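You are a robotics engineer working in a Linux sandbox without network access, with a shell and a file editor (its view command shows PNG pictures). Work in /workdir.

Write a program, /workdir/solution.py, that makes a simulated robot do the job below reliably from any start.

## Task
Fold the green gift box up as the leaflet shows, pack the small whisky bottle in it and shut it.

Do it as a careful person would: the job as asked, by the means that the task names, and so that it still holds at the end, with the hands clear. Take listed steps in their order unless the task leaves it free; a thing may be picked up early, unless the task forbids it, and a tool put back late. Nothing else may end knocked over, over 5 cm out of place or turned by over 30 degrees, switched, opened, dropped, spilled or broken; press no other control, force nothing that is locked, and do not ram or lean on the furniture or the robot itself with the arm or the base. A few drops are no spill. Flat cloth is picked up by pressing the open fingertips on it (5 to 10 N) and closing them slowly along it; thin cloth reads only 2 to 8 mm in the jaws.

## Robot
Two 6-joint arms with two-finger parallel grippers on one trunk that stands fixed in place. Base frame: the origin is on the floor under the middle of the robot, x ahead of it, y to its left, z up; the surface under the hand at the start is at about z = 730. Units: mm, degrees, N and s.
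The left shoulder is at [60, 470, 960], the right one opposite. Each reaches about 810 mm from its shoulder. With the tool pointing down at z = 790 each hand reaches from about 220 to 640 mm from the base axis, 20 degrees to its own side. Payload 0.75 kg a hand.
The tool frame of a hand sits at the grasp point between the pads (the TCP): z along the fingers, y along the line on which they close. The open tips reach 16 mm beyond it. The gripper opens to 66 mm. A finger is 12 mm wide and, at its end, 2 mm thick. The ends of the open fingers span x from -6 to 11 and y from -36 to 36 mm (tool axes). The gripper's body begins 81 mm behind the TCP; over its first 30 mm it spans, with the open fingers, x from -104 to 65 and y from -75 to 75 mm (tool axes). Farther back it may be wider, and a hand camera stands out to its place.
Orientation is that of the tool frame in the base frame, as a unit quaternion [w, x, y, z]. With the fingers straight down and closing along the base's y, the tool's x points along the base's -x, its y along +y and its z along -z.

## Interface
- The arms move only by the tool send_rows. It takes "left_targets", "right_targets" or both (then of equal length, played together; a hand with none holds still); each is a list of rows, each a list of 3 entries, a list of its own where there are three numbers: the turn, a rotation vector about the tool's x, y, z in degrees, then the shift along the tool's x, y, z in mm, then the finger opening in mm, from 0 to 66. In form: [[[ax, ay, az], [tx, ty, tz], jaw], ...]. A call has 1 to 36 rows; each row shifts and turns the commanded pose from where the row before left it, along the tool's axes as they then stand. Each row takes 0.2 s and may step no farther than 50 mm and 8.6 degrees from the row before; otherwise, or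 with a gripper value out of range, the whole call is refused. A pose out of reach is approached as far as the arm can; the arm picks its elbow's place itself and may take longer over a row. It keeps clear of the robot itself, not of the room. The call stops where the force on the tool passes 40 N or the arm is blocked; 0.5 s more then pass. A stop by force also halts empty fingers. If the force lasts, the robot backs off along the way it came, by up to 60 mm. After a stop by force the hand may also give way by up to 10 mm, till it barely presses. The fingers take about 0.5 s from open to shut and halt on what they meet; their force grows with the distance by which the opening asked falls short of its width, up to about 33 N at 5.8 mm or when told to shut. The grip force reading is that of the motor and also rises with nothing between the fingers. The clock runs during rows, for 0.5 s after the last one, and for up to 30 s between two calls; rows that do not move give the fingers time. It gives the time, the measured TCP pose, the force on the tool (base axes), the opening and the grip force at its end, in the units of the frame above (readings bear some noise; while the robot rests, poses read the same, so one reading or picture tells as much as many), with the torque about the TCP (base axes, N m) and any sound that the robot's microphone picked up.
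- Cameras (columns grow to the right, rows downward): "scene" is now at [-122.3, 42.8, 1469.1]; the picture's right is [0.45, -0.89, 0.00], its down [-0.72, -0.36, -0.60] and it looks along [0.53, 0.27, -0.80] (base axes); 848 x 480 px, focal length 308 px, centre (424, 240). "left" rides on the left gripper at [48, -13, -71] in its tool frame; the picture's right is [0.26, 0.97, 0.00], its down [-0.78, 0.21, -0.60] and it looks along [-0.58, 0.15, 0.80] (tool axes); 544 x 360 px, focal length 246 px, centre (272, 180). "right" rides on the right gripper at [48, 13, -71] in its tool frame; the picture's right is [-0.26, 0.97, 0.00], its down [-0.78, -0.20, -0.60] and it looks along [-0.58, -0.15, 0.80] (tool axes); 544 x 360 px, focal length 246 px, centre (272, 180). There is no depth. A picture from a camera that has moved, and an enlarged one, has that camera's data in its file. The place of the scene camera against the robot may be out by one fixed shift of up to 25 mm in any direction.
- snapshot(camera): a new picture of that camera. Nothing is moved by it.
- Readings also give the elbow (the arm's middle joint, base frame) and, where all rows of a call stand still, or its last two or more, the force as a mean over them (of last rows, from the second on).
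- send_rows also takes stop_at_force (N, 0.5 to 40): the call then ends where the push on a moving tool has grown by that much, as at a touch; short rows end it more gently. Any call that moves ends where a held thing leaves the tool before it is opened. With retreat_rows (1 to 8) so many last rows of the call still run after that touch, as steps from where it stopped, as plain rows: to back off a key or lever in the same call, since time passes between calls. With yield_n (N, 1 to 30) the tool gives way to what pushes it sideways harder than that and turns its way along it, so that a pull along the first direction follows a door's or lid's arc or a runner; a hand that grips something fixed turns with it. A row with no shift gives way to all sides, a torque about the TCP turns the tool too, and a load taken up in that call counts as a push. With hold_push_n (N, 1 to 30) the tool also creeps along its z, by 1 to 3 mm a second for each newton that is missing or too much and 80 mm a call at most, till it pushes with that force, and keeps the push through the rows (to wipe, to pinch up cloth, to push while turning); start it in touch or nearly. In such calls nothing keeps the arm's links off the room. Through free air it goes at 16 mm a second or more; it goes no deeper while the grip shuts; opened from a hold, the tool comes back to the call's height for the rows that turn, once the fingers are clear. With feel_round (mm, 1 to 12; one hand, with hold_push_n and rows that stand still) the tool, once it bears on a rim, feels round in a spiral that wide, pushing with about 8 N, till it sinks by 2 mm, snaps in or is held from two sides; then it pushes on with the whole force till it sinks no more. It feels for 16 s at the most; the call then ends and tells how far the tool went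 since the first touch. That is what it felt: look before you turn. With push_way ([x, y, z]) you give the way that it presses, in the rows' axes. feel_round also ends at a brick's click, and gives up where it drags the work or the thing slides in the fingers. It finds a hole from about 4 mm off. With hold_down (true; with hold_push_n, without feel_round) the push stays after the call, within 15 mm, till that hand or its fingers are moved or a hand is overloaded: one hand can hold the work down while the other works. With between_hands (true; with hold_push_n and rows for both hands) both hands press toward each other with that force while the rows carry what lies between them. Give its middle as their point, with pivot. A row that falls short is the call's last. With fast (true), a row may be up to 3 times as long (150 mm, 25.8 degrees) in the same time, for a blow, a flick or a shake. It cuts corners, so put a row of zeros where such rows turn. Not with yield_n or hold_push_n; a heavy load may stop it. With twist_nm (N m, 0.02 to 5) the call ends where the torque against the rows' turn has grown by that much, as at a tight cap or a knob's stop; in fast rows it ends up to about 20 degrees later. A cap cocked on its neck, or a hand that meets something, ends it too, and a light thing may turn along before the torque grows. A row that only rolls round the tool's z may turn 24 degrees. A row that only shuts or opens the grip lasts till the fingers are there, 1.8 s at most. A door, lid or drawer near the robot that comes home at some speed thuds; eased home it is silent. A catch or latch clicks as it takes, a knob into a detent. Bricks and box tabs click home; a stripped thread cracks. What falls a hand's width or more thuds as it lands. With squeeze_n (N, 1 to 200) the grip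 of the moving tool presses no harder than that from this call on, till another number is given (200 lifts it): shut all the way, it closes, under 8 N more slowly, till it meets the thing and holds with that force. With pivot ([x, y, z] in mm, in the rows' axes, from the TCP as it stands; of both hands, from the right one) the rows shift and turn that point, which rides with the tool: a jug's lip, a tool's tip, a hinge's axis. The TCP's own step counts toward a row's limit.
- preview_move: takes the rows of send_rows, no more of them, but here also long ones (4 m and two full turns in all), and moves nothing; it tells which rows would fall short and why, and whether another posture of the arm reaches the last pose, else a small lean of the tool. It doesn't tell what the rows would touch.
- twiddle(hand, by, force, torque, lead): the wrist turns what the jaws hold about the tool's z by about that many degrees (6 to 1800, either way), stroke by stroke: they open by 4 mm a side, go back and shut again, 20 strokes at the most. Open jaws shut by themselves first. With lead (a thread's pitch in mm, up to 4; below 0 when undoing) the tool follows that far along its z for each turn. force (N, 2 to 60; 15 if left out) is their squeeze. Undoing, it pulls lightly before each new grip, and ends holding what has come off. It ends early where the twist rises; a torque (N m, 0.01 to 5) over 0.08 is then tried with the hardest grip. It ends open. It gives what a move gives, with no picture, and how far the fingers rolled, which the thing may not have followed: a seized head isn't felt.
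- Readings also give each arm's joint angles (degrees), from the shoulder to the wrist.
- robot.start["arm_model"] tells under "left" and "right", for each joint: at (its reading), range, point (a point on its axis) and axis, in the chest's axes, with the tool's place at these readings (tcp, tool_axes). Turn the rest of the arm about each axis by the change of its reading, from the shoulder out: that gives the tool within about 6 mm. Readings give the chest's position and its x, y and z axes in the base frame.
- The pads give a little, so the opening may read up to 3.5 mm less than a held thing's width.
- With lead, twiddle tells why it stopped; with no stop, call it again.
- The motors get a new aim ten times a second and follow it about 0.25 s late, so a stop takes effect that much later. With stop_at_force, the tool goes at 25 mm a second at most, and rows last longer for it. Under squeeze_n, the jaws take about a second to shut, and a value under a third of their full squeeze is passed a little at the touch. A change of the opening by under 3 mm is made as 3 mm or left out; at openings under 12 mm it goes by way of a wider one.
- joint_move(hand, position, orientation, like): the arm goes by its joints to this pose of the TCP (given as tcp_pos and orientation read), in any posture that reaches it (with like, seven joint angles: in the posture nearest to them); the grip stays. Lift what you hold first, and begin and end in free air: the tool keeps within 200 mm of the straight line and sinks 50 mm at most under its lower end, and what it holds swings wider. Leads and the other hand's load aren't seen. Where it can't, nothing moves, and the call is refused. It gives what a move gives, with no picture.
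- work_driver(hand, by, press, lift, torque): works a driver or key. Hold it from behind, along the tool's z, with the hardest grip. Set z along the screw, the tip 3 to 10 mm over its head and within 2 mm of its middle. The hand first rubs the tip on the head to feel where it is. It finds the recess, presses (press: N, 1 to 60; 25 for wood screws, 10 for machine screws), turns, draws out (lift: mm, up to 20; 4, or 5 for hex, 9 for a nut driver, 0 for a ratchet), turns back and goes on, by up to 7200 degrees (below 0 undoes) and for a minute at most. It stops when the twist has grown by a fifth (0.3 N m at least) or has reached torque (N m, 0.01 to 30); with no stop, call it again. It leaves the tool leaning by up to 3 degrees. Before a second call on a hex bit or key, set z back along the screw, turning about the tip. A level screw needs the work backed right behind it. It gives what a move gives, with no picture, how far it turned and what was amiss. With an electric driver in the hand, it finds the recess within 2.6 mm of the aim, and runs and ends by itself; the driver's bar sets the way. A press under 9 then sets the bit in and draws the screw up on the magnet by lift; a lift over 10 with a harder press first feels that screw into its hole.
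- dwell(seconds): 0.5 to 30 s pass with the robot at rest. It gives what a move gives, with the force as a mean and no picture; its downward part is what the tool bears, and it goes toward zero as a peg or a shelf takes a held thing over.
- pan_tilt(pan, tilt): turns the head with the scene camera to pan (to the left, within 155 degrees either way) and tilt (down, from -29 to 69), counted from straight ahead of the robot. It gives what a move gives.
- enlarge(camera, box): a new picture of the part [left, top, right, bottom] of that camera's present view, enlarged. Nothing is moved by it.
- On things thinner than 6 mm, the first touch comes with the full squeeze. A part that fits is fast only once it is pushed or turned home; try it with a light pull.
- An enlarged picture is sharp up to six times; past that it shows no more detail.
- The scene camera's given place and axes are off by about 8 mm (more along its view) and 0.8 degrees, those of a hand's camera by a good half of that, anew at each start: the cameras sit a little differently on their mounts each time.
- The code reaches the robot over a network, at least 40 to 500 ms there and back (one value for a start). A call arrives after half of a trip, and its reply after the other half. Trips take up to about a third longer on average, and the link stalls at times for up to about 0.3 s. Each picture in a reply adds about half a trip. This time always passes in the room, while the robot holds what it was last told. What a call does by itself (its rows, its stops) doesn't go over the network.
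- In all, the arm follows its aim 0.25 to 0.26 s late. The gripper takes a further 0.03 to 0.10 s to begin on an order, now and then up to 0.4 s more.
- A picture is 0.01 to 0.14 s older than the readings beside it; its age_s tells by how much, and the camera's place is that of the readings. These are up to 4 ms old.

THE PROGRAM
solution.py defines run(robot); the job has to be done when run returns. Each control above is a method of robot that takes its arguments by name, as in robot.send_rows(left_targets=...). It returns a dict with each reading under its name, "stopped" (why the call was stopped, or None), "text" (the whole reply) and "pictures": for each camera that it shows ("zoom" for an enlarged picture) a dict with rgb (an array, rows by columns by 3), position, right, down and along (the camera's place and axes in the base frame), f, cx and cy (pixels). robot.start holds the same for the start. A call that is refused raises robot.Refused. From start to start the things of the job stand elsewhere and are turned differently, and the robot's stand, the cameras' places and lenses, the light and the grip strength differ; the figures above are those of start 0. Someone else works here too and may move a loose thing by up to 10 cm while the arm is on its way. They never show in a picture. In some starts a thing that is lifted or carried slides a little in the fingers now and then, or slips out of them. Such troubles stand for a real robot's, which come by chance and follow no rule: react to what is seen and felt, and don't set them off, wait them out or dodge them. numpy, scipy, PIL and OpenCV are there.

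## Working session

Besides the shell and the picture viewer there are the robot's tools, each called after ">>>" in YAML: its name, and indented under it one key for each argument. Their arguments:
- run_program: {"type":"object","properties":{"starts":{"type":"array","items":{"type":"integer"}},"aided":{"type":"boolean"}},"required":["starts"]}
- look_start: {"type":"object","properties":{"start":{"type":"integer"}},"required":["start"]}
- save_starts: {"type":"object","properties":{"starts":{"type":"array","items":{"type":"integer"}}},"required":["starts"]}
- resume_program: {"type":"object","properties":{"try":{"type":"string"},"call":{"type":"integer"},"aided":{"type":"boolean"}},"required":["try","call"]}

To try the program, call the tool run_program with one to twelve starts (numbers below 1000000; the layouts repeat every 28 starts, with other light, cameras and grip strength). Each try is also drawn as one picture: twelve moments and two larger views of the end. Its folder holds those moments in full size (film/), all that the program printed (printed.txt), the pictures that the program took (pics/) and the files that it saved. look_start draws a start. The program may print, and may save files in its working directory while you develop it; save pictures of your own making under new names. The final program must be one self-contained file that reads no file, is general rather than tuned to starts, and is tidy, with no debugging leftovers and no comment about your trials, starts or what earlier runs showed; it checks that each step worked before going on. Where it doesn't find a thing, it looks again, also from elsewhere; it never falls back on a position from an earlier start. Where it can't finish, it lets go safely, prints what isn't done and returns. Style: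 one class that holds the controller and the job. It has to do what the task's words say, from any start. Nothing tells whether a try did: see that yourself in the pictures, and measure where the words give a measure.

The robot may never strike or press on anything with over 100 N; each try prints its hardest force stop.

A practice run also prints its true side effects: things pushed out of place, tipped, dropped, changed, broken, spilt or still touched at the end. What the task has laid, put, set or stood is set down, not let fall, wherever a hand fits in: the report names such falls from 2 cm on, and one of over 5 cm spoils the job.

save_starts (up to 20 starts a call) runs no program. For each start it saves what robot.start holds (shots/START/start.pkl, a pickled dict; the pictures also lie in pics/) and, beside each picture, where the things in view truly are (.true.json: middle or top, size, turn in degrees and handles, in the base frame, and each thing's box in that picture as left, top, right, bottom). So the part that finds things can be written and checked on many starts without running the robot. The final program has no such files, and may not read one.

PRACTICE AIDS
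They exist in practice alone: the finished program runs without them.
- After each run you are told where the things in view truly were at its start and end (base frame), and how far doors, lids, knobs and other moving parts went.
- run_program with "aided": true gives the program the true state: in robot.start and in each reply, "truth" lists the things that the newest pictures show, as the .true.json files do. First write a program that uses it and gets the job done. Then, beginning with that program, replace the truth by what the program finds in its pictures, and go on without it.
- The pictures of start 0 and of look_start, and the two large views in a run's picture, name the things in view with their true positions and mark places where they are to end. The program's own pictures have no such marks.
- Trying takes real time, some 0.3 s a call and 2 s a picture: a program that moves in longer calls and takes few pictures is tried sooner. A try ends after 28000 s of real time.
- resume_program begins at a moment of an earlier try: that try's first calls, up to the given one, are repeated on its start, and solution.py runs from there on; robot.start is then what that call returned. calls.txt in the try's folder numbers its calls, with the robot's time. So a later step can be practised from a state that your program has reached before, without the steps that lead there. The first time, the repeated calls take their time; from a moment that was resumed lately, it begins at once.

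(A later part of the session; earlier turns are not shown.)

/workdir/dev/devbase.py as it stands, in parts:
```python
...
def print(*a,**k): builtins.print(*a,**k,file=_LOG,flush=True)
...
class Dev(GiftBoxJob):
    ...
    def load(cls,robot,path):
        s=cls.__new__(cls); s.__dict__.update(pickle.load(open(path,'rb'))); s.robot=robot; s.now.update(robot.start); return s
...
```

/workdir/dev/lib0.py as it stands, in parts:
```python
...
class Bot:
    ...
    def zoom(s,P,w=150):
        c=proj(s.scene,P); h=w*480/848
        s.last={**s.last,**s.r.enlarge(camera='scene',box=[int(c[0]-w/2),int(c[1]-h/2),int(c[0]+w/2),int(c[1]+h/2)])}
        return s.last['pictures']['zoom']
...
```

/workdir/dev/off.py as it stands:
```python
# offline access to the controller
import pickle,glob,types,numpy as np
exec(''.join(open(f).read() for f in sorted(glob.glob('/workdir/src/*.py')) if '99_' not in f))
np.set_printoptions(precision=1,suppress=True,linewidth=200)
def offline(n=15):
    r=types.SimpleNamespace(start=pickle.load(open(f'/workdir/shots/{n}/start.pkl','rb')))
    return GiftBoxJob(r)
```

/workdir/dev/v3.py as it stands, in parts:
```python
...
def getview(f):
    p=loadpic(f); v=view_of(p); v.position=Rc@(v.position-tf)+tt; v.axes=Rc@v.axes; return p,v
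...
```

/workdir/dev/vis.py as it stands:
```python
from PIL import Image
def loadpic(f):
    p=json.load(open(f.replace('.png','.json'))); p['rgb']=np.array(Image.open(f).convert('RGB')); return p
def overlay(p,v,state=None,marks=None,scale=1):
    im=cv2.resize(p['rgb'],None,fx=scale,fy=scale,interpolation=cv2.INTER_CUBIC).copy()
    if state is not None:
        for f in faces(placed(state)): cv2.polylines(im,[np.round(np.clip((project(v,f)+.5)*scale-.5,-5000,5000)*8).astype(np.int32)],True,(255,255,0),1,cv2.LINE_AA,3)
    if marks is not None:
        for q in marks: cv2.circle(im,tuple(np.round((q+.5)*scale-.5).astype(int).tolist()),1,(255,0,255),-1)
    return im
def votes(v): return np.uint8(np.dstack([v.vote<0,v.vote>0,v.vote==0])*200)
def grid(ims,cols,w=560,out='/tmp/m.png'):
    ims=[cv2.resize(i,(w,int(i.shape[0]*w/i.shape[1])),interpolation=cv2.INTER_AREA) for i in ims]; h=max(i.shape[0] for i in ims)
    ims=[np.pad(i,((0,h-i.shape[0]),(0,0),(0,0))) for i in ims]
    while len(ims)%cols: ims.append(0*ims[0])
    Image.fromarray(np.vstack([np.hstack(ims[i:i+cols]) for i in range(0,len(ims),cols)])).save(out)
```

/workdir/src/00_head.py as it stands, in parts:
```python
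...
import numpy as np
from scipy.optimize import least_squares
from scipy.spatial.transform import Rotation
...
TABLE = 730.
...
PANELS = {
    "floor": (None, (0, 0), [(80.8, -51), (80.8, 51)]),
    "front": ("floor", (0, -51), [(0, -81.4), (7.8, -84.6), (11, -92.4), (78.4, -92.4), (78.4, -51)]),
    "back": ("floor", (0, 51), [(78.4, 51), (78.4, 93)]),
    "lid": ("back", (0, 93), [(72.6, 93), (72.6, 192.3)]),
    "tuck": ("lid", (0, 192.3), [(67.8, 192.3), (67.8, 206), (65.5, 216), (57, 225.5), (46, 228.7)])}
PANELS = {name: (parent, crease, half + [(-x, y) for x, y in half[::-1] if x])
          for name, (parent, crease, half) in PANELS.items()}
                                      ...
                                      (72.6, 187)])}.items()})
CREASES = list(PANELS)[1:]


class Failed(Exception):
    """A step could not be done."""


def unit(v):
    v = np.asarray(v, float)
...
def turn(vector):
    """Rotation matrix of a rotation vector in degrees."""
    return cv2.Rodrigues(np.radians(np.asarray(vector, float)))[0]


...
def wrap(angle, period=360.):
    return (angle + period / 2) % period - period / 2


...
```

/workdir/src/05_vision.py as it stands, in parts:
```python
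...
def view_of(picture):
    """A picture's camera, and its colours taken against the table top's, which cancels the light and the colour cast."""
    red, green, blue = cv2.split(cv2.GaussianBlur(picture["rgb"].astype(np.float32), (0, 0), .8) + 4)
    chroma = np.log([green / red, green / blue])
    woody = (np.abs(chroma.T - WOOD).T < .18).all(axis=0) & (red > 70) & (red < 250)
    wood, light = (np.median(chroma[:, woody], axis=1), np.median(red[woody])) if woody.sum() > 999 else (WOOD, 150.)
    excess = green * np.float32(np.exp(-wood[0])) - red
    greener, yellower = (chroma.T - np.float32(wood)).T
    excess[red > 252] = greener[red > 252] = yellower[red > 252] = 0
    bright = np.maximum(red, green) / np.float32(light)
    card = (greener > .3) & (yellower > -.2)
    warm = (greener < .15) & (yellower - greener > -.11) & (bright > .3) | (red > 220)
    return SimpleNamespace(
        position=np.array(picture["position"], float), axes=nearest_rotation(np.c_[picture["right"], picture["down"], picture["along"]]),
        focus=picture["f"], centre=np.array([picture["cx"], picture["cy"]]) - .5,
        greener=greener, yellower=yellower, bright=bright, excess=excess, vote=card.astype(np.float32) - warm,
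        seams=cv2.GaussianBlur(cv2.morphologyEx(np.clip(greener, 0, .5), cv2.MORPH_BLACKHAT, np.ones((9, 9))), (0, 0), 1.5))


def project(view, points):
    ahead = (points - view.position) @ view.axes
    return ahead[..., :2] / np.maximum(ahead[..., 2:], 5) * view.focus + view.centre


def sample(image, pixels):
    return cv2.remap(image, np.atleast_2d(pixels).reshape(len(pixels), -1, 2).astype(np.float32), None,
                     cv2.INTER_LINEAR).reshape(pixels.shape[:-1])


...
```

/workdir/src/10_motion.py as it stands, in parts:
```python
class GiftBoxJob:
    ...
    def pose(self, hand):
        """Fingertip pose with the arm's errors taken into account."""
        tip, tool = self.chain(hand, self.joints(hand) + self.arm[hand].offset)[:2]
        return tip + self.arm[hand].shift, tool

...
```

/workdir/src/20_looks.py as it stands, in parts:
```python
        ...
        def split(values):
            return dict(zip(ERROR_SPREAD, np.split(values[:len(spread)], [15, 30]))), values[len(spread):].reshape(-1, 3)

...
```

```bash
cd /workdir && ls runs/046_start0/pics | head -60; for s in 0 3 9 10 22 26; do tail -1 runs/046_start$s/log.txt; done; cat dev/hand.py; cat dev/mont.py mz ll lf
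```

```text
000_left.json
000_left.png
000_right.json
000_right.png
000_scene.json
000_scene.png
003_scene.json
003_scene.png
004_zoom.json
004_zoom.png
006_left.json
006_left.png
009_left.json
009_left.png
013_left.json
013_left.png
016_left.json
016_left.png
019_left.json
019_left.png
023_right.json
023_right.png
026_right.json
026_right.png
029_right.json
029_right.png
031_right.json
031_right.png
034_right.json
034_right.png
037_zoom.json
037_zoom.png
038_scene.json
038_scene.png
039_zoom.json
039_zoom.png
040_zoom.json
040_zoom.png
042_left.json
042_left.png
(421.0, 194.0, 796.0, 76.0, 0)
(400.0, 302.0, 796.0, 77.0, 0)
(399.0, 293.0, 796.0, 137.0, 0)
(459.0, 105.0, 796.0, 29.0, 0)
(411.0, 267.0, 796.0, 150.0, 0)
(488.0, 171.0, 796.0, 177.0, 0)
import numpy as np
from scipy.spatial import cKDTree
def _box(x0,x1,y0,y1,z0,z1,st=9):
    g=[np.linspace(a,b,int(np.ceil((b-a)/st))+1) for a,b in((x0,x1),(y0,y1),(z0,z1))]; P=np.stack(np.meshgrid(*g),-1).reshape(-1,3)
    return P[((P==[x0,y0,z0])|(P==[x1,y1,z1])).any(1)]
BODY={h:np.r_[_box(-32,32,-75,75,-125,-97),_box(-35,30,-35,35,-216,-125),_box(32,65,s*13-15,s*13+15,-125,-85),_box(-104,-35,-22,22,-158,-112)] for h,s in(('left',-1),('right',1))}
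def fingers(jaw,d0=0):
    P=[]
    for d in np.arange(d0,98,5.):
        w=min(6+d*.345,30); t=min(1.8+d*.345,26)
        for x in np.linspace(-w,w,int(w/4)+2):
            for y in(0,t): P+=[(x,jaw/2+y,-d),(x,-jaw/2-y,-d)]
    return np.array(P)
def cloud(h,tip,R,jaw,d0=0): return np.r_[fingers(jaw,d0),BODY[h]]@R.T+tip
def clearances(B):
    o={};C={}
    for h,(tip,R,jaw,pts) in B.items():
        C[h]=cloud(h,tip,R,jaw); b=BODY[h]@R.T+tip
        o['table '+h]=b[:,2].min()-730
        c=C[h]; o['plate '+h]=np.hypot(np.maximum(c[:,0]-187,0),np.maximum(np.maximum(c[:,2]-835,0),0)).min()
        o['tees '+h]=np.hypot(np.maximum(c[:,1]+TEE,0),np.maximum(c[:,2]-785,0)).min()
    o['hands']=cKDTree(C['left']).query(C['right'],distance_upper_bound=60)[0].min()
    return o
TEE=315
import sys
from PIL import Image, ImageDraw
def mont(files,out='/tmp/m.png',cols=2,w=848):
    ims=[Image.open(f).convert('RGB') for f in files]
    h=max(int(im.height*w/im.width) for im in ims)
    rows=(len(ims)+cols-1)//cols
    W=Image.new('RGB',(w*cols,h*rows))
    for i,im in enumerate(ims):
        im=im.resize((w,int(im.height*w/im.width)),Image.LANCZOS); ImageDraw.Draw(im).text((4,4),files[i].split('/')[-1],fill=(255,255,0))
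        W.paste(im,((i%cols)*w,(i//cols)*h))
    W.save(out)
if __name__=='__main__':
    mont(sys.argv[3:],cols=int(sys.argv[1]),w=int(sys.argv[2]))
#!/bin/bash
# mz N cols width : montage of the last N zoom pictures of the last run
rm -f /tmp/m.png; python3 /workdir/dev/mont.py ${2:-3} ${3:-520} $(ls $(ls -d /workdir/runs/* | tail -1)/pics/*zoom.png | tail -$1)
#!/bin/bash
cat $(ls -d /workdir/runs/* | tail -1)/log.txt | tr -s ' ' | cut -c1-${1:-200}
#!/bin/bash
./ll ${2:-200} | sed -E 's/ (eb|ef|i|o|t)[LR]=(8[6-9]|9[01])//g; s/ wL=0.2//; s/ [iot][LR]=-?0.[0-9]//g; s/ [FB]=(8[6-9]|9[01])//g' | tail -${1:-30}
```

```bash
cd /workdir && F=""; for s in 0 3 9 10 22 26; do F="$F $(ls runs/046_start$s/pics/*scene.png | tail -1)"; done; python3 dev/mont.py 2 848 $F
```

```text
(no output)
```

View /tmp/m.png

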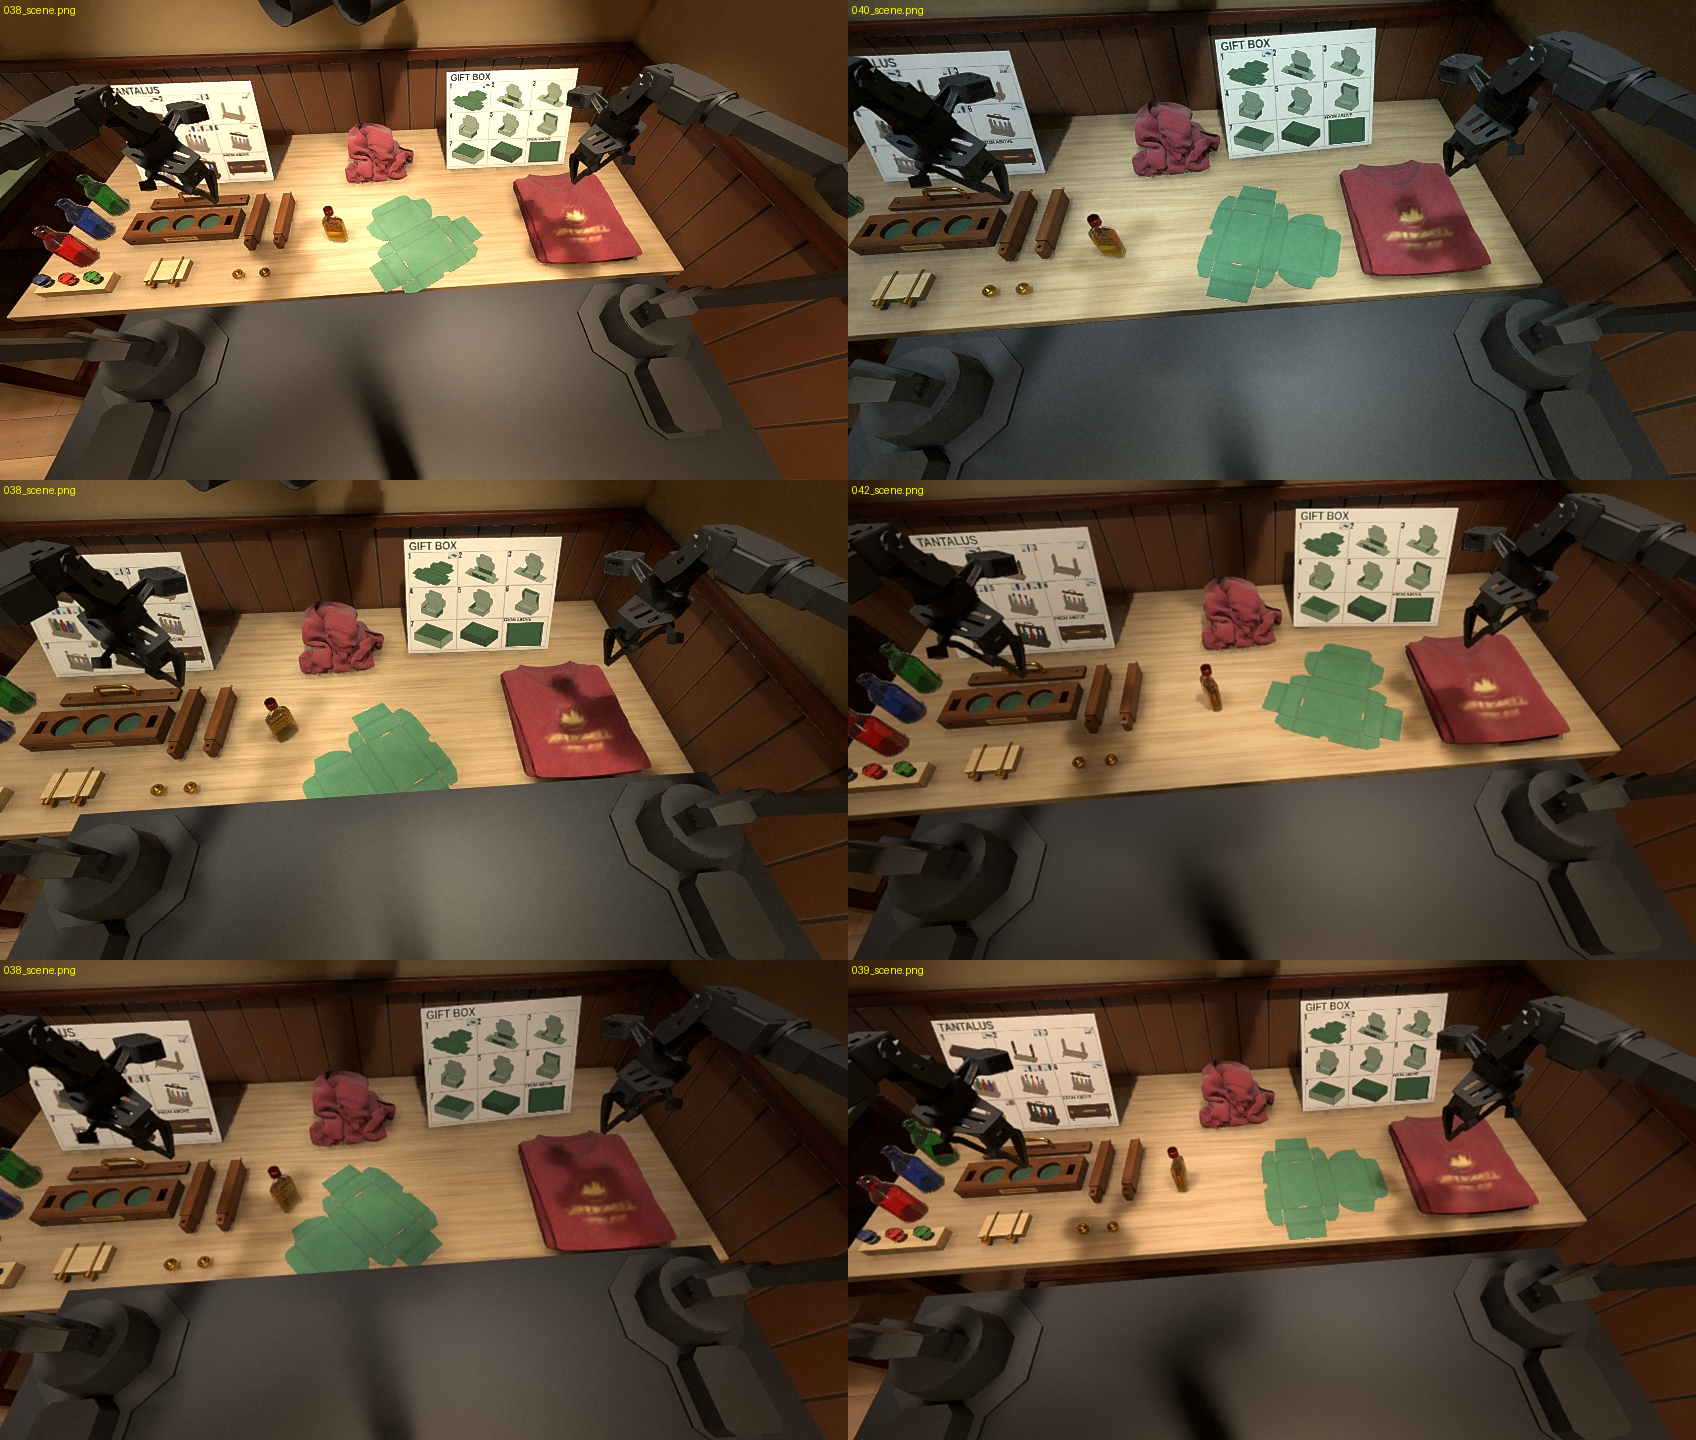

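```bash
cd /workdir && F=""; for s in 0 3 9 10 22 26; do F="$F $(ls runs/046_start$s/pics/*zoom.png | tail -1) $(ls runs/046_start$s/pics/*left.png | tail -1)"; done; python3 dev/mont.py 4 430 $F; cat dev/v7.py | head -40
```

```text
import sys,json,re
exec(open('dev/off.py').read())
np.set_printoptions(precision=2)
def solve_with(j,B,true,spread,pin):
    sp=np.concatenate([spread,spread,[16,16,16,.6,.6,.6]])
    def f(v):
        e=dict(zip(ERROR_SPREAD,np.split(v[:30],[12,24]))); x,y,yaw=v[30:]; P=[v[:30]/sp,(v[30:]-true)*pin/[.5,.5,.25]]
        for s in B:
            p,a=j.camera(s.source,s.told,e[s.source]); P.append(s.weight@np.r_[p+a@s.shift-[x,y,TABLE],turn_of(a@s.rot@turn([0,0,-yaw]))])
        return np.concatenate(P)
    r=least_squares(f,np.r_[np.zeros(30),true]); return r
for d in sorted(glob.glob('runs/046_*'))+['15','43']:
    if len(d)>2:
        st=pickle.load(open(d+'/state_cal.pkl','rb')); n=int(d.split('start')[1]); j=offline(n); B=st['sightings'][0][1]
        m=re.findall(r'box \[(.*?)\] err \[(.*?)\]',open(d+'/log.txt').read())[-1]; true=np.array(m[0].split(),float)-np.array(m[1].split(),float)
    else:
        j=offline(15); B=pickle.load(open(f'/tmp/cal{d}.pkl','rb'))[2]; true=np.array([382.3,-50.1,-83.3])
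    sp=np.array([2.5,1,1,5,3,3,4,4,4,.4,.4,.4])
    a=solve_with(j,B,true,sp,0); b=solve_with(j,B,true,sp,1); C=np.linalg.inv(a.jac.T@a.jac)
    print(d[-7:],'chi2 free',round((a.fun[33:]**2).sum()),'pinned',round((b.fun[30:]**2).sum()),'n',len(a.fun)-33,'err',a.x[30:]-true,'sd',np.sqrt(np.diag(C))[30:]); print('   ',b.x[:12],b.x[12:24])
```

View /tmp/m.png

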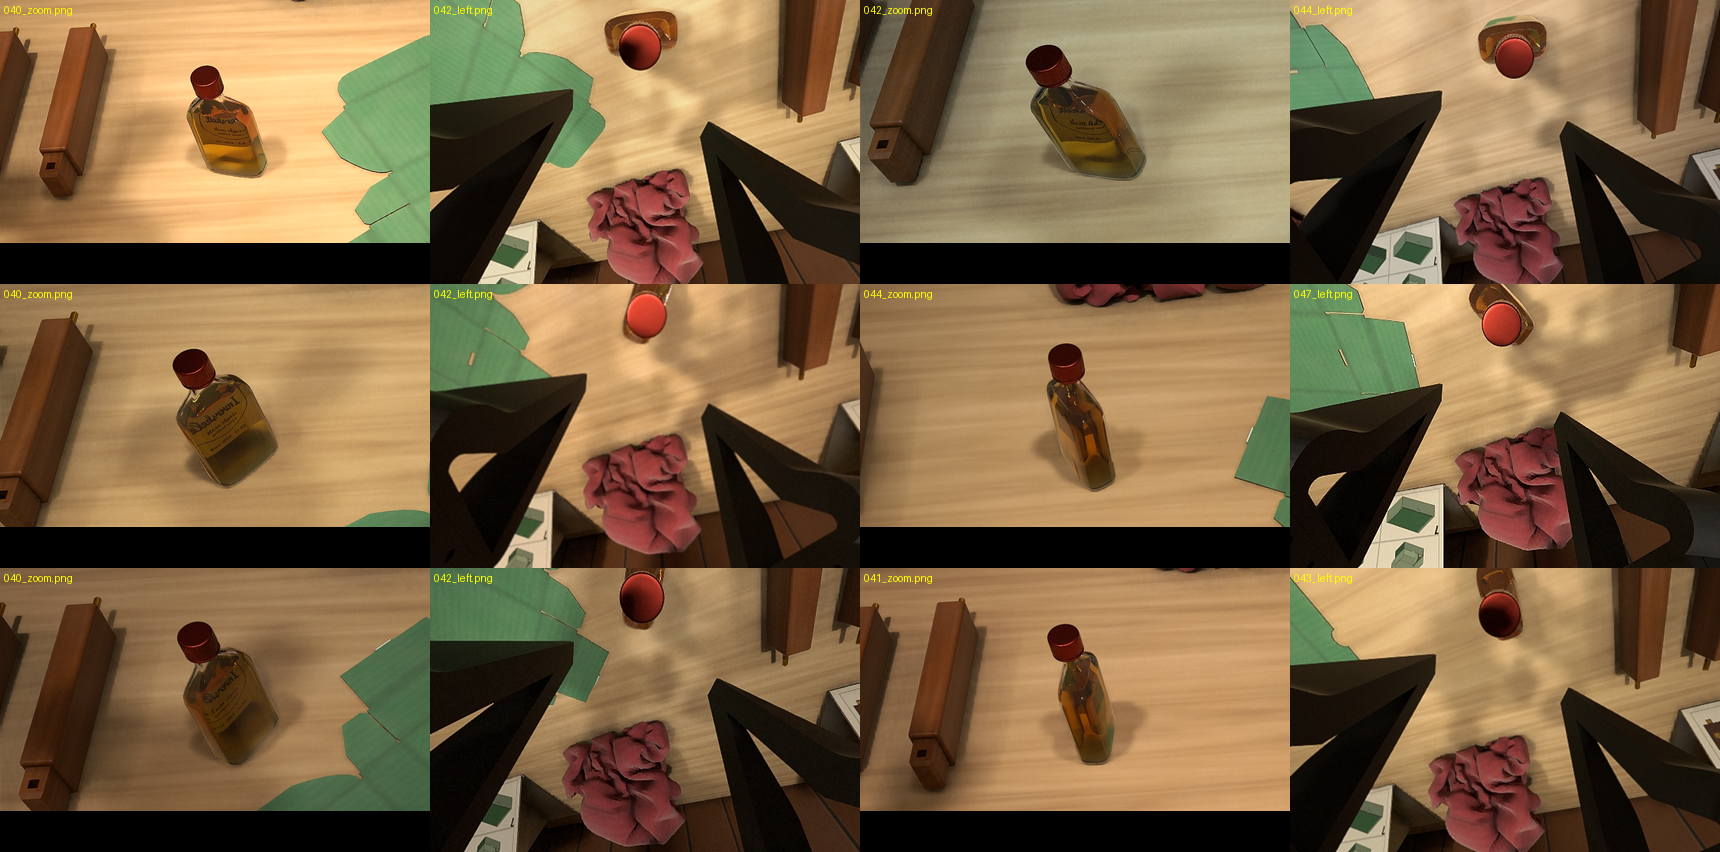

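```bash
cd /workdir && python3 - <<'E'
import pickle,json,glob
s=pickle.load(open('shots/0/start.pkl','rb')); print(s['arm_model']['left']['range'])
for n in range(28):
    T=json.load(open(glob.glob(f'shots/{n}/pics/*scene.true.json')[0]))['things']
    b=[t for t in T if 'whisky' in t['name']][0]
    print(n,T[0]['centre'][:2],T[0]['yaw'],b['centre'][:2],b['yaw'],[(t['name'][:14],t['centre'][:2]) for t in T if any(w in t['name'] for w in('post','cloth','shirt','crump','tee'))][:5])
print([t['name'] for t in T]); print(b)
E
ls runs/041_start15/pics | tail -8; ls runs/042_start15/pics | tail -12; cat dev/v3.py | head -20
```

```text
[[-175.0, 175.0], [-104.0, 70.0], [0.0, 0.0], [2.0, 178.0], [-175.0, 175.0], [-105.0, 126.0], [-175.0, 175.0]]
0 [355.0, -67.0] -60.0 [421.0, 194.0] 76.0 []
1 [388.0, -128.0] -101.0 [384.0, 184.0] 12.0 [('folded red t-s', [402.0, -514.0])]
2 [421.0, -174.0] -109.0 [451.0, 124.0] 140.0 []
3 [417.0, -8.0] 163.0 [400.0, 302.0] 77.0 []
4 [329.0, -105.0] -72.0 [407.0, 124.0] -108.0 [('end post', [446.0, 305.0])]
5 [359.0, -151.0] -101.0 [374.0, 157.0] 89.0 []
6 [323.0, -31.0] 147.0 [423.0, 132.0] 97.0 [('end post', [446.0, 355.0]), ('end post', [446.0, 435.0])]
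7 [394.0, -163.0] -25.0 [400.0, 105.0] 4.0 []
8 [353.0, -3.0] 168.0 [360.0, 205.0] 161.0 []
9 [315.0, 14.0] 29.0 [399.0, 293.0] 137.0 []
10 [414.0, -186.0] -112.0 [459.0, 105.0] 29.0 []
11 [328.0, -4.0] -115.0 [357.0, 220.0] -96.0 [('end post', [446.0, 405.0]), ('end post', [446.0, 485.0])]
12 [342.0, -49.0] -142.0 [422.0, 120.0] -96.0 [('end post', [446.0, 305.0]), ('end post', [446.0, 385.0])]
13 [378.0, -26.0] 146.0 [433.0, 203.0] -125.0 [('end post', [496.0, 405.0])]
14 [403.0, -52.0] -167.0 [463.0, 115.0] -65.0 []
15 [382.0, -50.0] -83.0 [469.0, 257.0] 32.0 [('end post', [496.0, 405.0])]
16 [386.0, -105.0] -133.0 [476.0, 121.0] -13.0 []
17 [391.0, -46.0] 157.0 [408.0, 114.0] 30.0 []
18 [377.0, 49.0] -51.0 [440.0, 269.0] 50.0 [('end post', [496.0, 455.0]), ('end post', [496.0, 535.0])]
19 [386.0, -105.0] 157.0 [426.0, 165.0] 41.0 [('folded red t-s', [452.0, -514.0]), ('folded red t-s', [469.0, -509.0])]
20 [341.0, -32.0] -108.0 [409.0, 181.0] 42.0 [('end post', [496.0, 405.0])]
21 [348.0, -166.0] -125.0 [363.0, 33.0] 7.0 []
22 [371.0, 53.0] 41.0 [411.0, 267.0] 150.0 [('end post', [446.0, 405.0]), ('end post', [446.0, 485.0])]
23 [386.0, -81.0] -123.0 [355.0, 120.0] -29.0 []
24 [354.0, -158.0] -100.0 [384.0, 145.0] 61.0 []
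25 [347.0, -29.0] 175.0 [361.0, 208.0] 83.0 [('end post', [446.0, 405.0])]
26 [465.0, -133.0] -179.0 [488.0, 171.0] 177.0 []
27 [431.0, -166.0] 26.0 [455.0, 108.0] 71.0 []
['green gift box', 'small whisky bottle', 'green gift box inside', 'green stopper', 'brass peg', 'brass peg', 'red stopper', 'green gift box left front ear', 'green gift box left wall top', 'green gift box left outer wall', 'green gift box left inner wall', 'red decanter', 'green gift box front wall', 'tantalus plinth', 'blue stopper', 'green gift box left back ear']
{'name': 'small whisky bottle', 'centre': [455.0, 108.0, 796.0], 'size': [58.0, 29.0, 132.0], 'yaw': 71.0, 'tilt': 0, 'foot_top_z': [730.0, 862.0], 'box': [466, 146, 491, 191]}
427_zoom.json
427_zoom.png
449_zoom.json
449_zoom.png
458_zoom.json
458_zoom.png
460_scene.json
460_scene.png
456_zoom.json
456_zoom.png
472_zoom.json
472_zoom.png
475_zoom.json
475_zoom.png
478_zoom.json
478_zoom.png
482_zoom.json
482_zoom.png
484_scene.json
484_scene.png
import json,re,time,sys
exec(open('dev/off.py').read()); exec(open('dev/vis.py').read())
D=pickle.load(open('/tmp/stages.pkl','rb'))
v=view_of(loadpic('runs/026_start15/pics/028_zoom.png'))
s,c,k=fit([v],search(v,np.r_[400,0,np.zeros(20)],range(-100,-70,6)),np.r_[50,50,20,15,1,1,np.zeros(16)])
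Rf,tf=[a[0] for a in placed(s)]; Rt,tt=[a[0] for a in placed(np.r_[379,-16.5,-86.4,np.zeros(19)])]; Rc=Rt@Rf.T
def getview(f):
    p=loadpic(f); v=view_of(p); v.position=Rc@(v.position-tf)+tt; v.axes=Rc@v.axes; return p,v
if __name__=='__main__':
  rng=np.random.default_rng(0); ims=[]
  for f,tag,box,ang in D:
    p,v=getview(f); true=np.r_[box,0,0,0,[ang.get(n,0) for n in CREASES]]
    sp=np.r_[10,10,5,0,0,0,[1. if abs(a)<1 else 4 for a in true[6:]]]
    s,c,k=fit([v],true+rng.normal(size=22)*sp*.4,sp)
    print(f[5:8],f[-12:-9],tag[:16].ljust(16),(s-true)[:3],np.sqrt(np.diag(c))[:3],k,{n:round(d) for n,d in zip(CREASES,(s-true)[6:]) if abs(d)>4})
    if f[5:8]+f[-12:-9] in sys.argv: ims.append(overlay(p,v,s,edge_marks(v,s,3)[2]))
  if ims: grid(ims,2,848)
```

```bash
cd /workdir && cat > /tmp/t.py <<'E'
exec(open('dev/v3.py').read().split("if __name__")[0])
ims=[]
for f in ['runs/042_start15/pics/456_zoom.png','runs/042_start15/pics/482_zoom.png','runs/046_start9/pics/040_zoom.png','runs/046_start22/pics/042_left.png']:
    p,v=getview(f)
    amber=v.yellower>.25; red=(v.greener<-.75)&(v.yellower>-.25); d=np.hypot(v.greener,v.yellower)
    ims+= [p['rgb'],np.uint8(np.dstack([red,amber,d<.12])*220), np.uint8(np.clip(np.dstack([128-v.greener*100,128+v.yellower*100,v.bright*128]),0,255))]
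grid(ims,3,560)
E
python3 /tmp/t.py
```

```text
(no output)
```

View /tmp/m.png

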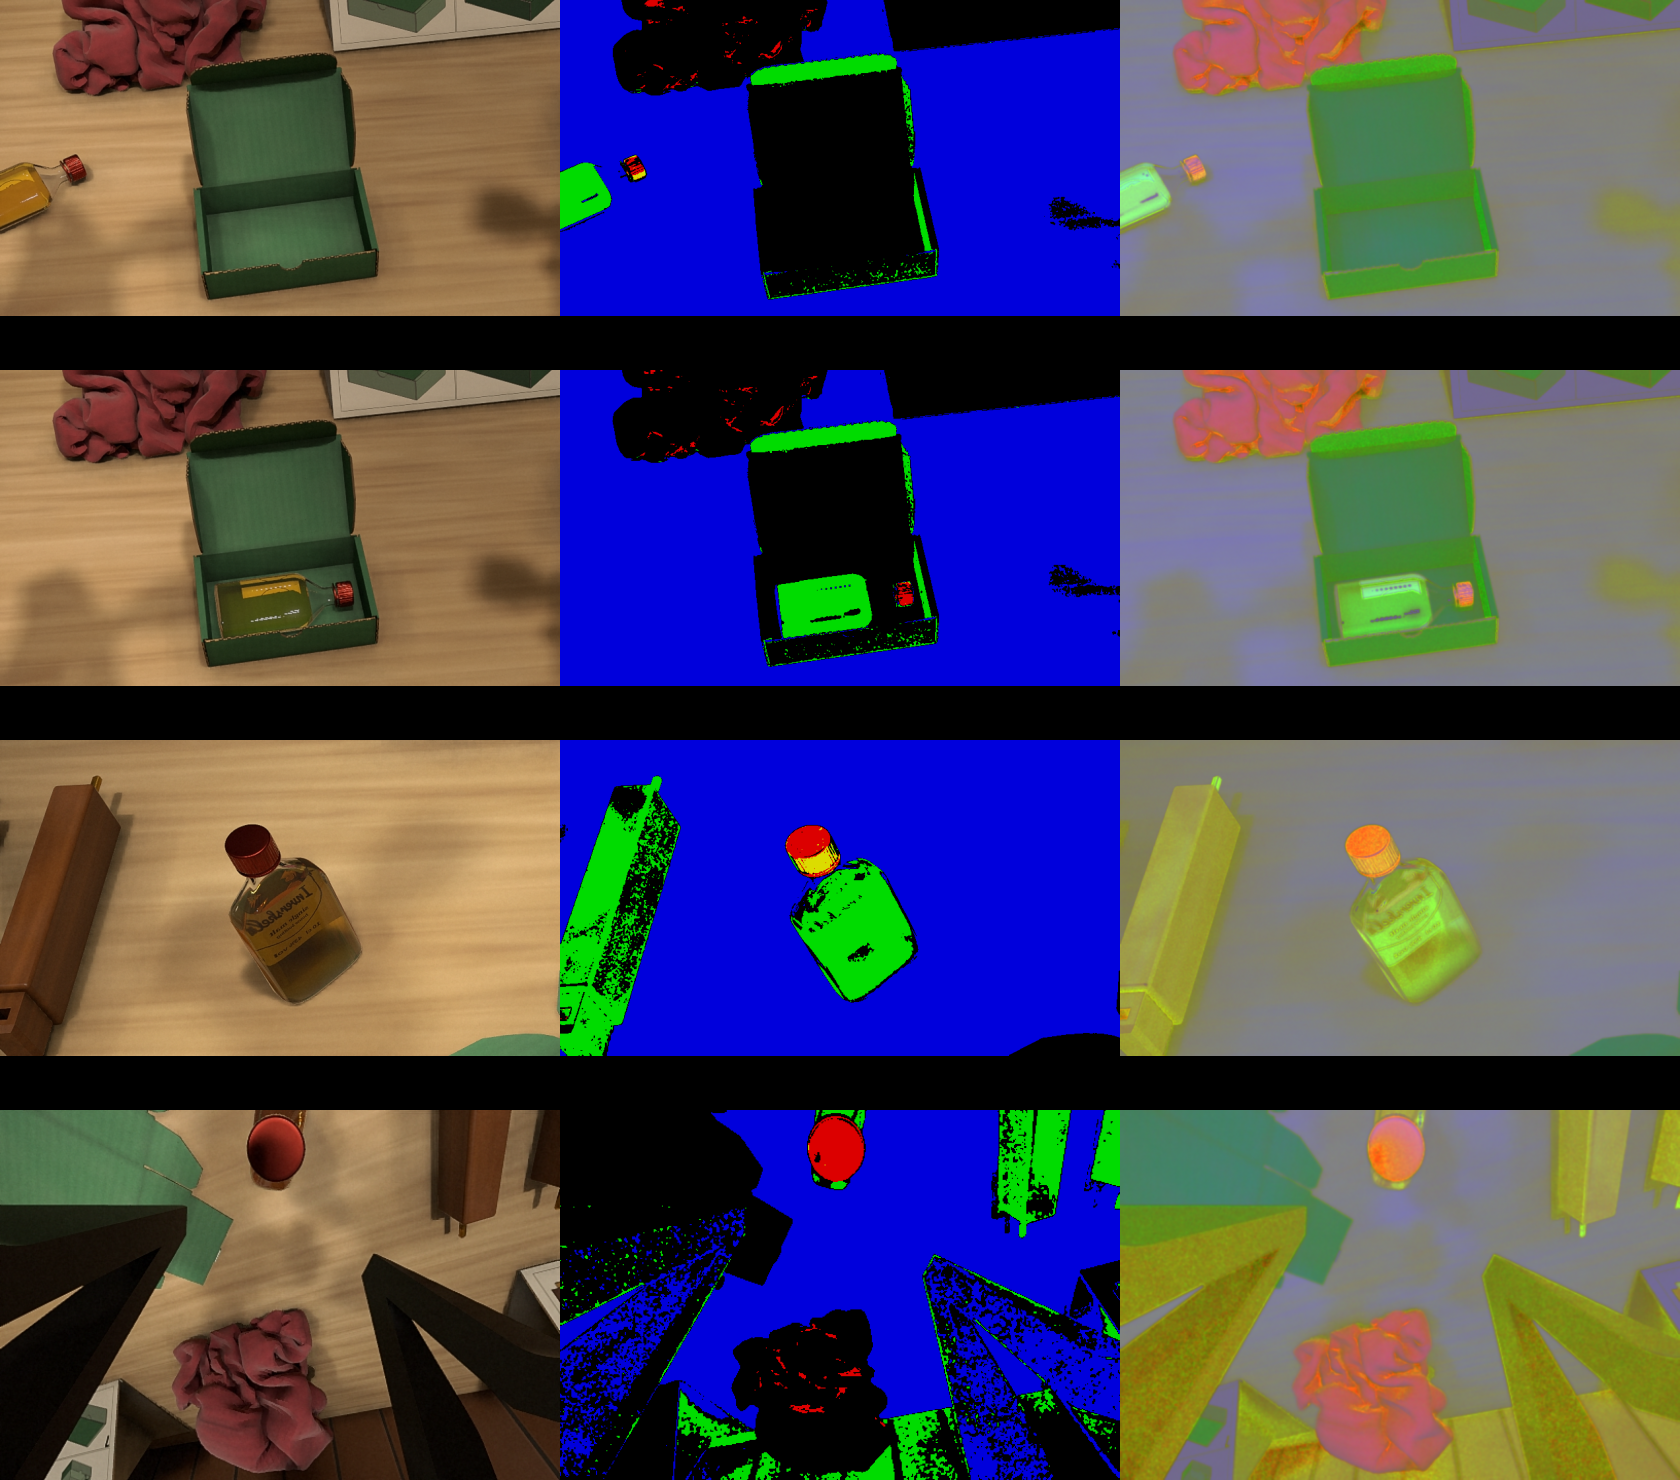

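```bash
cd /workdir && cp -r src bak/src_046 && python3 - <<'E'
p='src/00_head.py'; s=open(p).read()
s=s.replace("from scipy.optimize import least_squares","from scipy.optimize import least_squares, minimize")
s=s.replace('''CREASES = list(PANELS)[1:]
''','''CREASES = list(PANELS)[1:]

# The whisky and the cap, as rings round the bottle's middle: x through its thickness, y across its width, z to the cap.
RING = np.array([(np.cos(a), np.sin(a)) for a in np.radians(np.arange(7.5, 360, 15))])
WHISKY = np.array([(*point, z) for z, half in ((-63, (12.5, 27)), (12, (12.5, 27)), (22, (12, 22)))
                   for point in np.sign(RING) * np.abs(RING) ** .55 * half])
CAP = np.array([(*point, z) for z in (47.5, 66) for point in 12 * RING])
''')
open(p,'w').write(s)
p='src/05_vision.py'; s=open(p).read()
s=s.replace('''        seams=cv2''','''        amber=np.clip((yellower - .15) / .25, 0, 1), red=np.clip((-greener - .25) / .3, 0, 1),
        seams=cv2''')
s+='''

def bottle_parts(pose):
    """Whisky and cap in the base frame for a pose: x, y, heading, and a tilt that is 0 standing and 90 lying."""
    rot, middle = turn([0, 0, pose[2]]) @ turn([0, pose[3], 0]), [pose[0], pose[1], TABLE + (15 if pose[3] else 66)]
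    return WHISKY @ rot.T + middle, CAP @ rot.T + middle


def bottle_match(view, pose):
    """For whisky and cap: how much more of its colour lies within its outline than round it, from -1 to 1."""
    scales, weights = np.array([(.3, .6, .8, .92, 1.08, 1.2, 1.5), (.15, .15, .3, .4, -.45, -.3, -.25)])
    matches = []
    for colour, points in zip((view.amber, view.red), bottle_parts(pose)):
        hull = cv2.convexHull(np.float32(project(view, points)))[:, 0] @ [1, 1j]
        run = np.cumsum(np.abs(hull - np.roll(hull, 1)))
        rim = np.interp(np.arange(80) / 80 * run[-1], run, hull, period=run[-1])
        rings = rim.mean() + np.outer(scales, rim - rim.mean())
        matches.append(sample(colour, np.dstack([rings.real, rings.imag])).mean(axis=1) @ weights)
    return np.array(matches)


def bottle_guesses(view, count):
    """Poses of the bottle that put its cap on one of the small red spots of a picture, the likeliest first."""
    size = 8 * view.focus / np.linalg.norm(view.position - [430, 150, TABLE + 70])
    spots = cv2.GaussianBlur(view.red, (0, 0), size * .7) - cv2.GaussianBlur(view.red, (0, 0), size * 2)
    spots[spots < cv2.dilate(spots, np.ones((9, 9)))] = 0
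    poses = []
    for row, column in np.argwhere(spots > .08):
        ray = view.axes @ np.r_[([column, row] - view.centre) / view.focus, 1]
        for tilt, height, ahead, headings in (0, 123, 0, range(0, 180, 20)), (90, 15, 57, range(0, 360, 15)):
            cap = view.position + ray * (TABLE + height - view.position[2]) / ray[2]
            if 200 < cap[0] < 700 and abs(cap[1]) < 450:
                poses += [np.r_[(cap - ahead * turn([0, 0, heading])[:, 0])[:2], heading, tilt] for heading in headings]
    return sorted(poses, key=lambda pose: -bottle_match(view, pose).clip(0).prod())[:count]


def fit_bottle(views, pose):
    """Draws a pose onto the bottle; gives how well the worse of whisky and cap then matches, and the pose."""
    def match(trial):
        return np.mean([bottle_match(view, np.r_[trial, pose[3]]) for view in views], axis=0)

    simplex = pose[:3] + np.r_[np.zeros((1, 3)), np.diag([5, 5, 10])]
    best = minimize(lambda trial: -match(trial) @ [2, 1], pose[:3], method="Nelder-Mead",
                    options={"initial_simplex": simplex, "xatol": .2, "fatol": 1e-3}).x
    return match(best).min(), np.r_[best, pose[3]]
'''
open(p,'w').write(s)
E
cat > dev/v8.py <<'E'
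exec(open('dev/v3.py').read().split("if __name__")[0])
def draw(p,v,pose):
    im=p['rgb'].copy()
    for P in bottle_parts(pose): cv2.polylines(im,[np.round(cv2.convexHull(np.float32(project(v,P)))*8).astype(np.int32)],True,(0,255,255),1,cv2.LINE_AA,3)
    return im
if __name__=='__main__':
  ims=[]
  for n in (0,3,9,10,22,26):
    d=f'runs/046_start{n}'; st=pickle.load(open(d+'/state_cal.pkl','rb')); e=st['errors']['scene']; true=np.array(eval(open(d+'/log.txt').read().strip().split('\n')[-1]))
    m=re.findall(r'box \[(.*?)\] err \[(.*?)\]',open(d+'/log.txt').read())[-1]
    def gv(f):
        p=loadpic(f); v=view_of(p); v.position=v.position+e[:3]; v.axes=turn(e[3:])@v.axes; return p,v
    p,v=gv(sorted(glob.glob(d+'/pics/*scene.png'))[-1]); t=time.time(); G=bottle_guesses(v,40); t=time.time()-t
    other=[g for g in G if np.linalg.norm(g[:2]-G[0][:2])>30]
    p2,v2=gv(sorted(glob.glob(d+'/pics/*zoom.png'))[-1]); R=[fit_bottle([v2],g) for g in bottle_guesses(v2,3)]; k,b=max(R,key=lambda r:r[0])
    print(n,round(t,1),G[0],bottle_match(v,G[0]).round(2).tolist(),[bottle_match(v,g).round(2).tolist() for g in other[:1]],'|',round(k,2),b[:2]-true[:2],round(wrap(b[2]+90-true[3],180),1),'boxerr',m[1],[r[1][2].round() for r in R]); ims.append(draw(p2,v2,b))
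  for f in ['runs/042_start15/pics/482_zoom.png','runs/042_start15/pics/484_scene.png','runs/041_start15/pics/460_scene.png']:
    p,v=getview(f); R=[fit_bottle([v],g) for g in bottle_guesses(v,3)]; k,b=max(R,key=lambda r:r[0]); print(f,round(k,2),b); ims.append(draw(p,v,b))
  grid(ims,3,560)
  for n in range(32):
    f=glob.glob(f'shots/{n}/pics/*scene.png')[0]; v=view_of(loadpic(f)); b=[t for t in json.load(open(f.replace('.png','.true.json')))['things'] if 'whisky' in t['name']][0]
    G=bottle_guesses(v,1)
    if G: k,g=fit_bottle([v],G[0]); print(n,round(k,2),(g[:2]-b['centre'][:2]).round(),round(wrap(g[2]+90-b['yaw'],180)),g[3],end=' ; ')
E
python3 dev/v8.py
```

```text
0 0.1 [421.5 188.6   0.    0. ] [0.78, 0.49] [[0.46, 0.73]] | 0.75 [ 1.8 -5. ] 5.5 boxerr  3.9 -3.3  0.4 [np.float64(4.0), np.float64(173.0), np.float64(-9.0)]
3 0.1 [446.9 330.4  30.   90. ] [0.54, 0.81] [[0.69, 0.61]] | 0.77 [ 8.5 -0.4] 3.6 boxerr 10.1  1.4  0.2 [np.float64(-7.0), np.float64(171.0), np.float64(-9.0)]
9 0.1 [430.9 313.4  30.   90. ] [0.67, 0.8] [[0.77, 0.54]] | 0.75 [-5.9 -1.5] -9.0 boxerr -3.5  1.4 -0.1 [np.float64(45.0), np.float64(41.0), np.float64(38.0)]
10 0.1 [450.7 105.  120.    0. ] [0.48, 0.53] [[0.22, 0.75]] | 0.58 [-6.8  0.5] 1.0 boxerr -5.7  2.5  0.3 [np.float64(120.0), np.float64(120.0), np.float64(75.0)]
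22 0.1 [456.5 282.3  30.   90. ] [0.58, 0.8] [[0.74, 0.46]] | 0.78 [ 2.3 -3.9] -3.4 boxerr  2.1 -1.5 -0.6 [np.float64(57.0), np.float64(57.0), np.float64(46.0)]
26 0.2 [487.1 166.1  80.    0. ] [0.48, 0.52] [[0.24, 0.71]] | 0.63 [ 1.5 -3.3] -3.7 boxerr  3.  -1.9  0.1 [np.float64(86.0), np.float64(136.0), np.float64(83.0)]
runs/042_start15/pics/482_zoom.png 0.68 [418.8  -5.2 274.4  90. ]Traceback (most recent call last):
  File "/workdir/dev/v8.py", line 18, in <module>
    p,v=getview(f); R=[fit_bottle([v],g) for g in bottle_guesses(v,3)]; k,b=max(R,key=lambda r:r[0]); print(f,round(k,2),b); ims.append(draw(p,v,b))
                                                                            ~~~^^^^^^^^^^^^^^^^^^^^^
ValueError: max() iterable argument is empty
```

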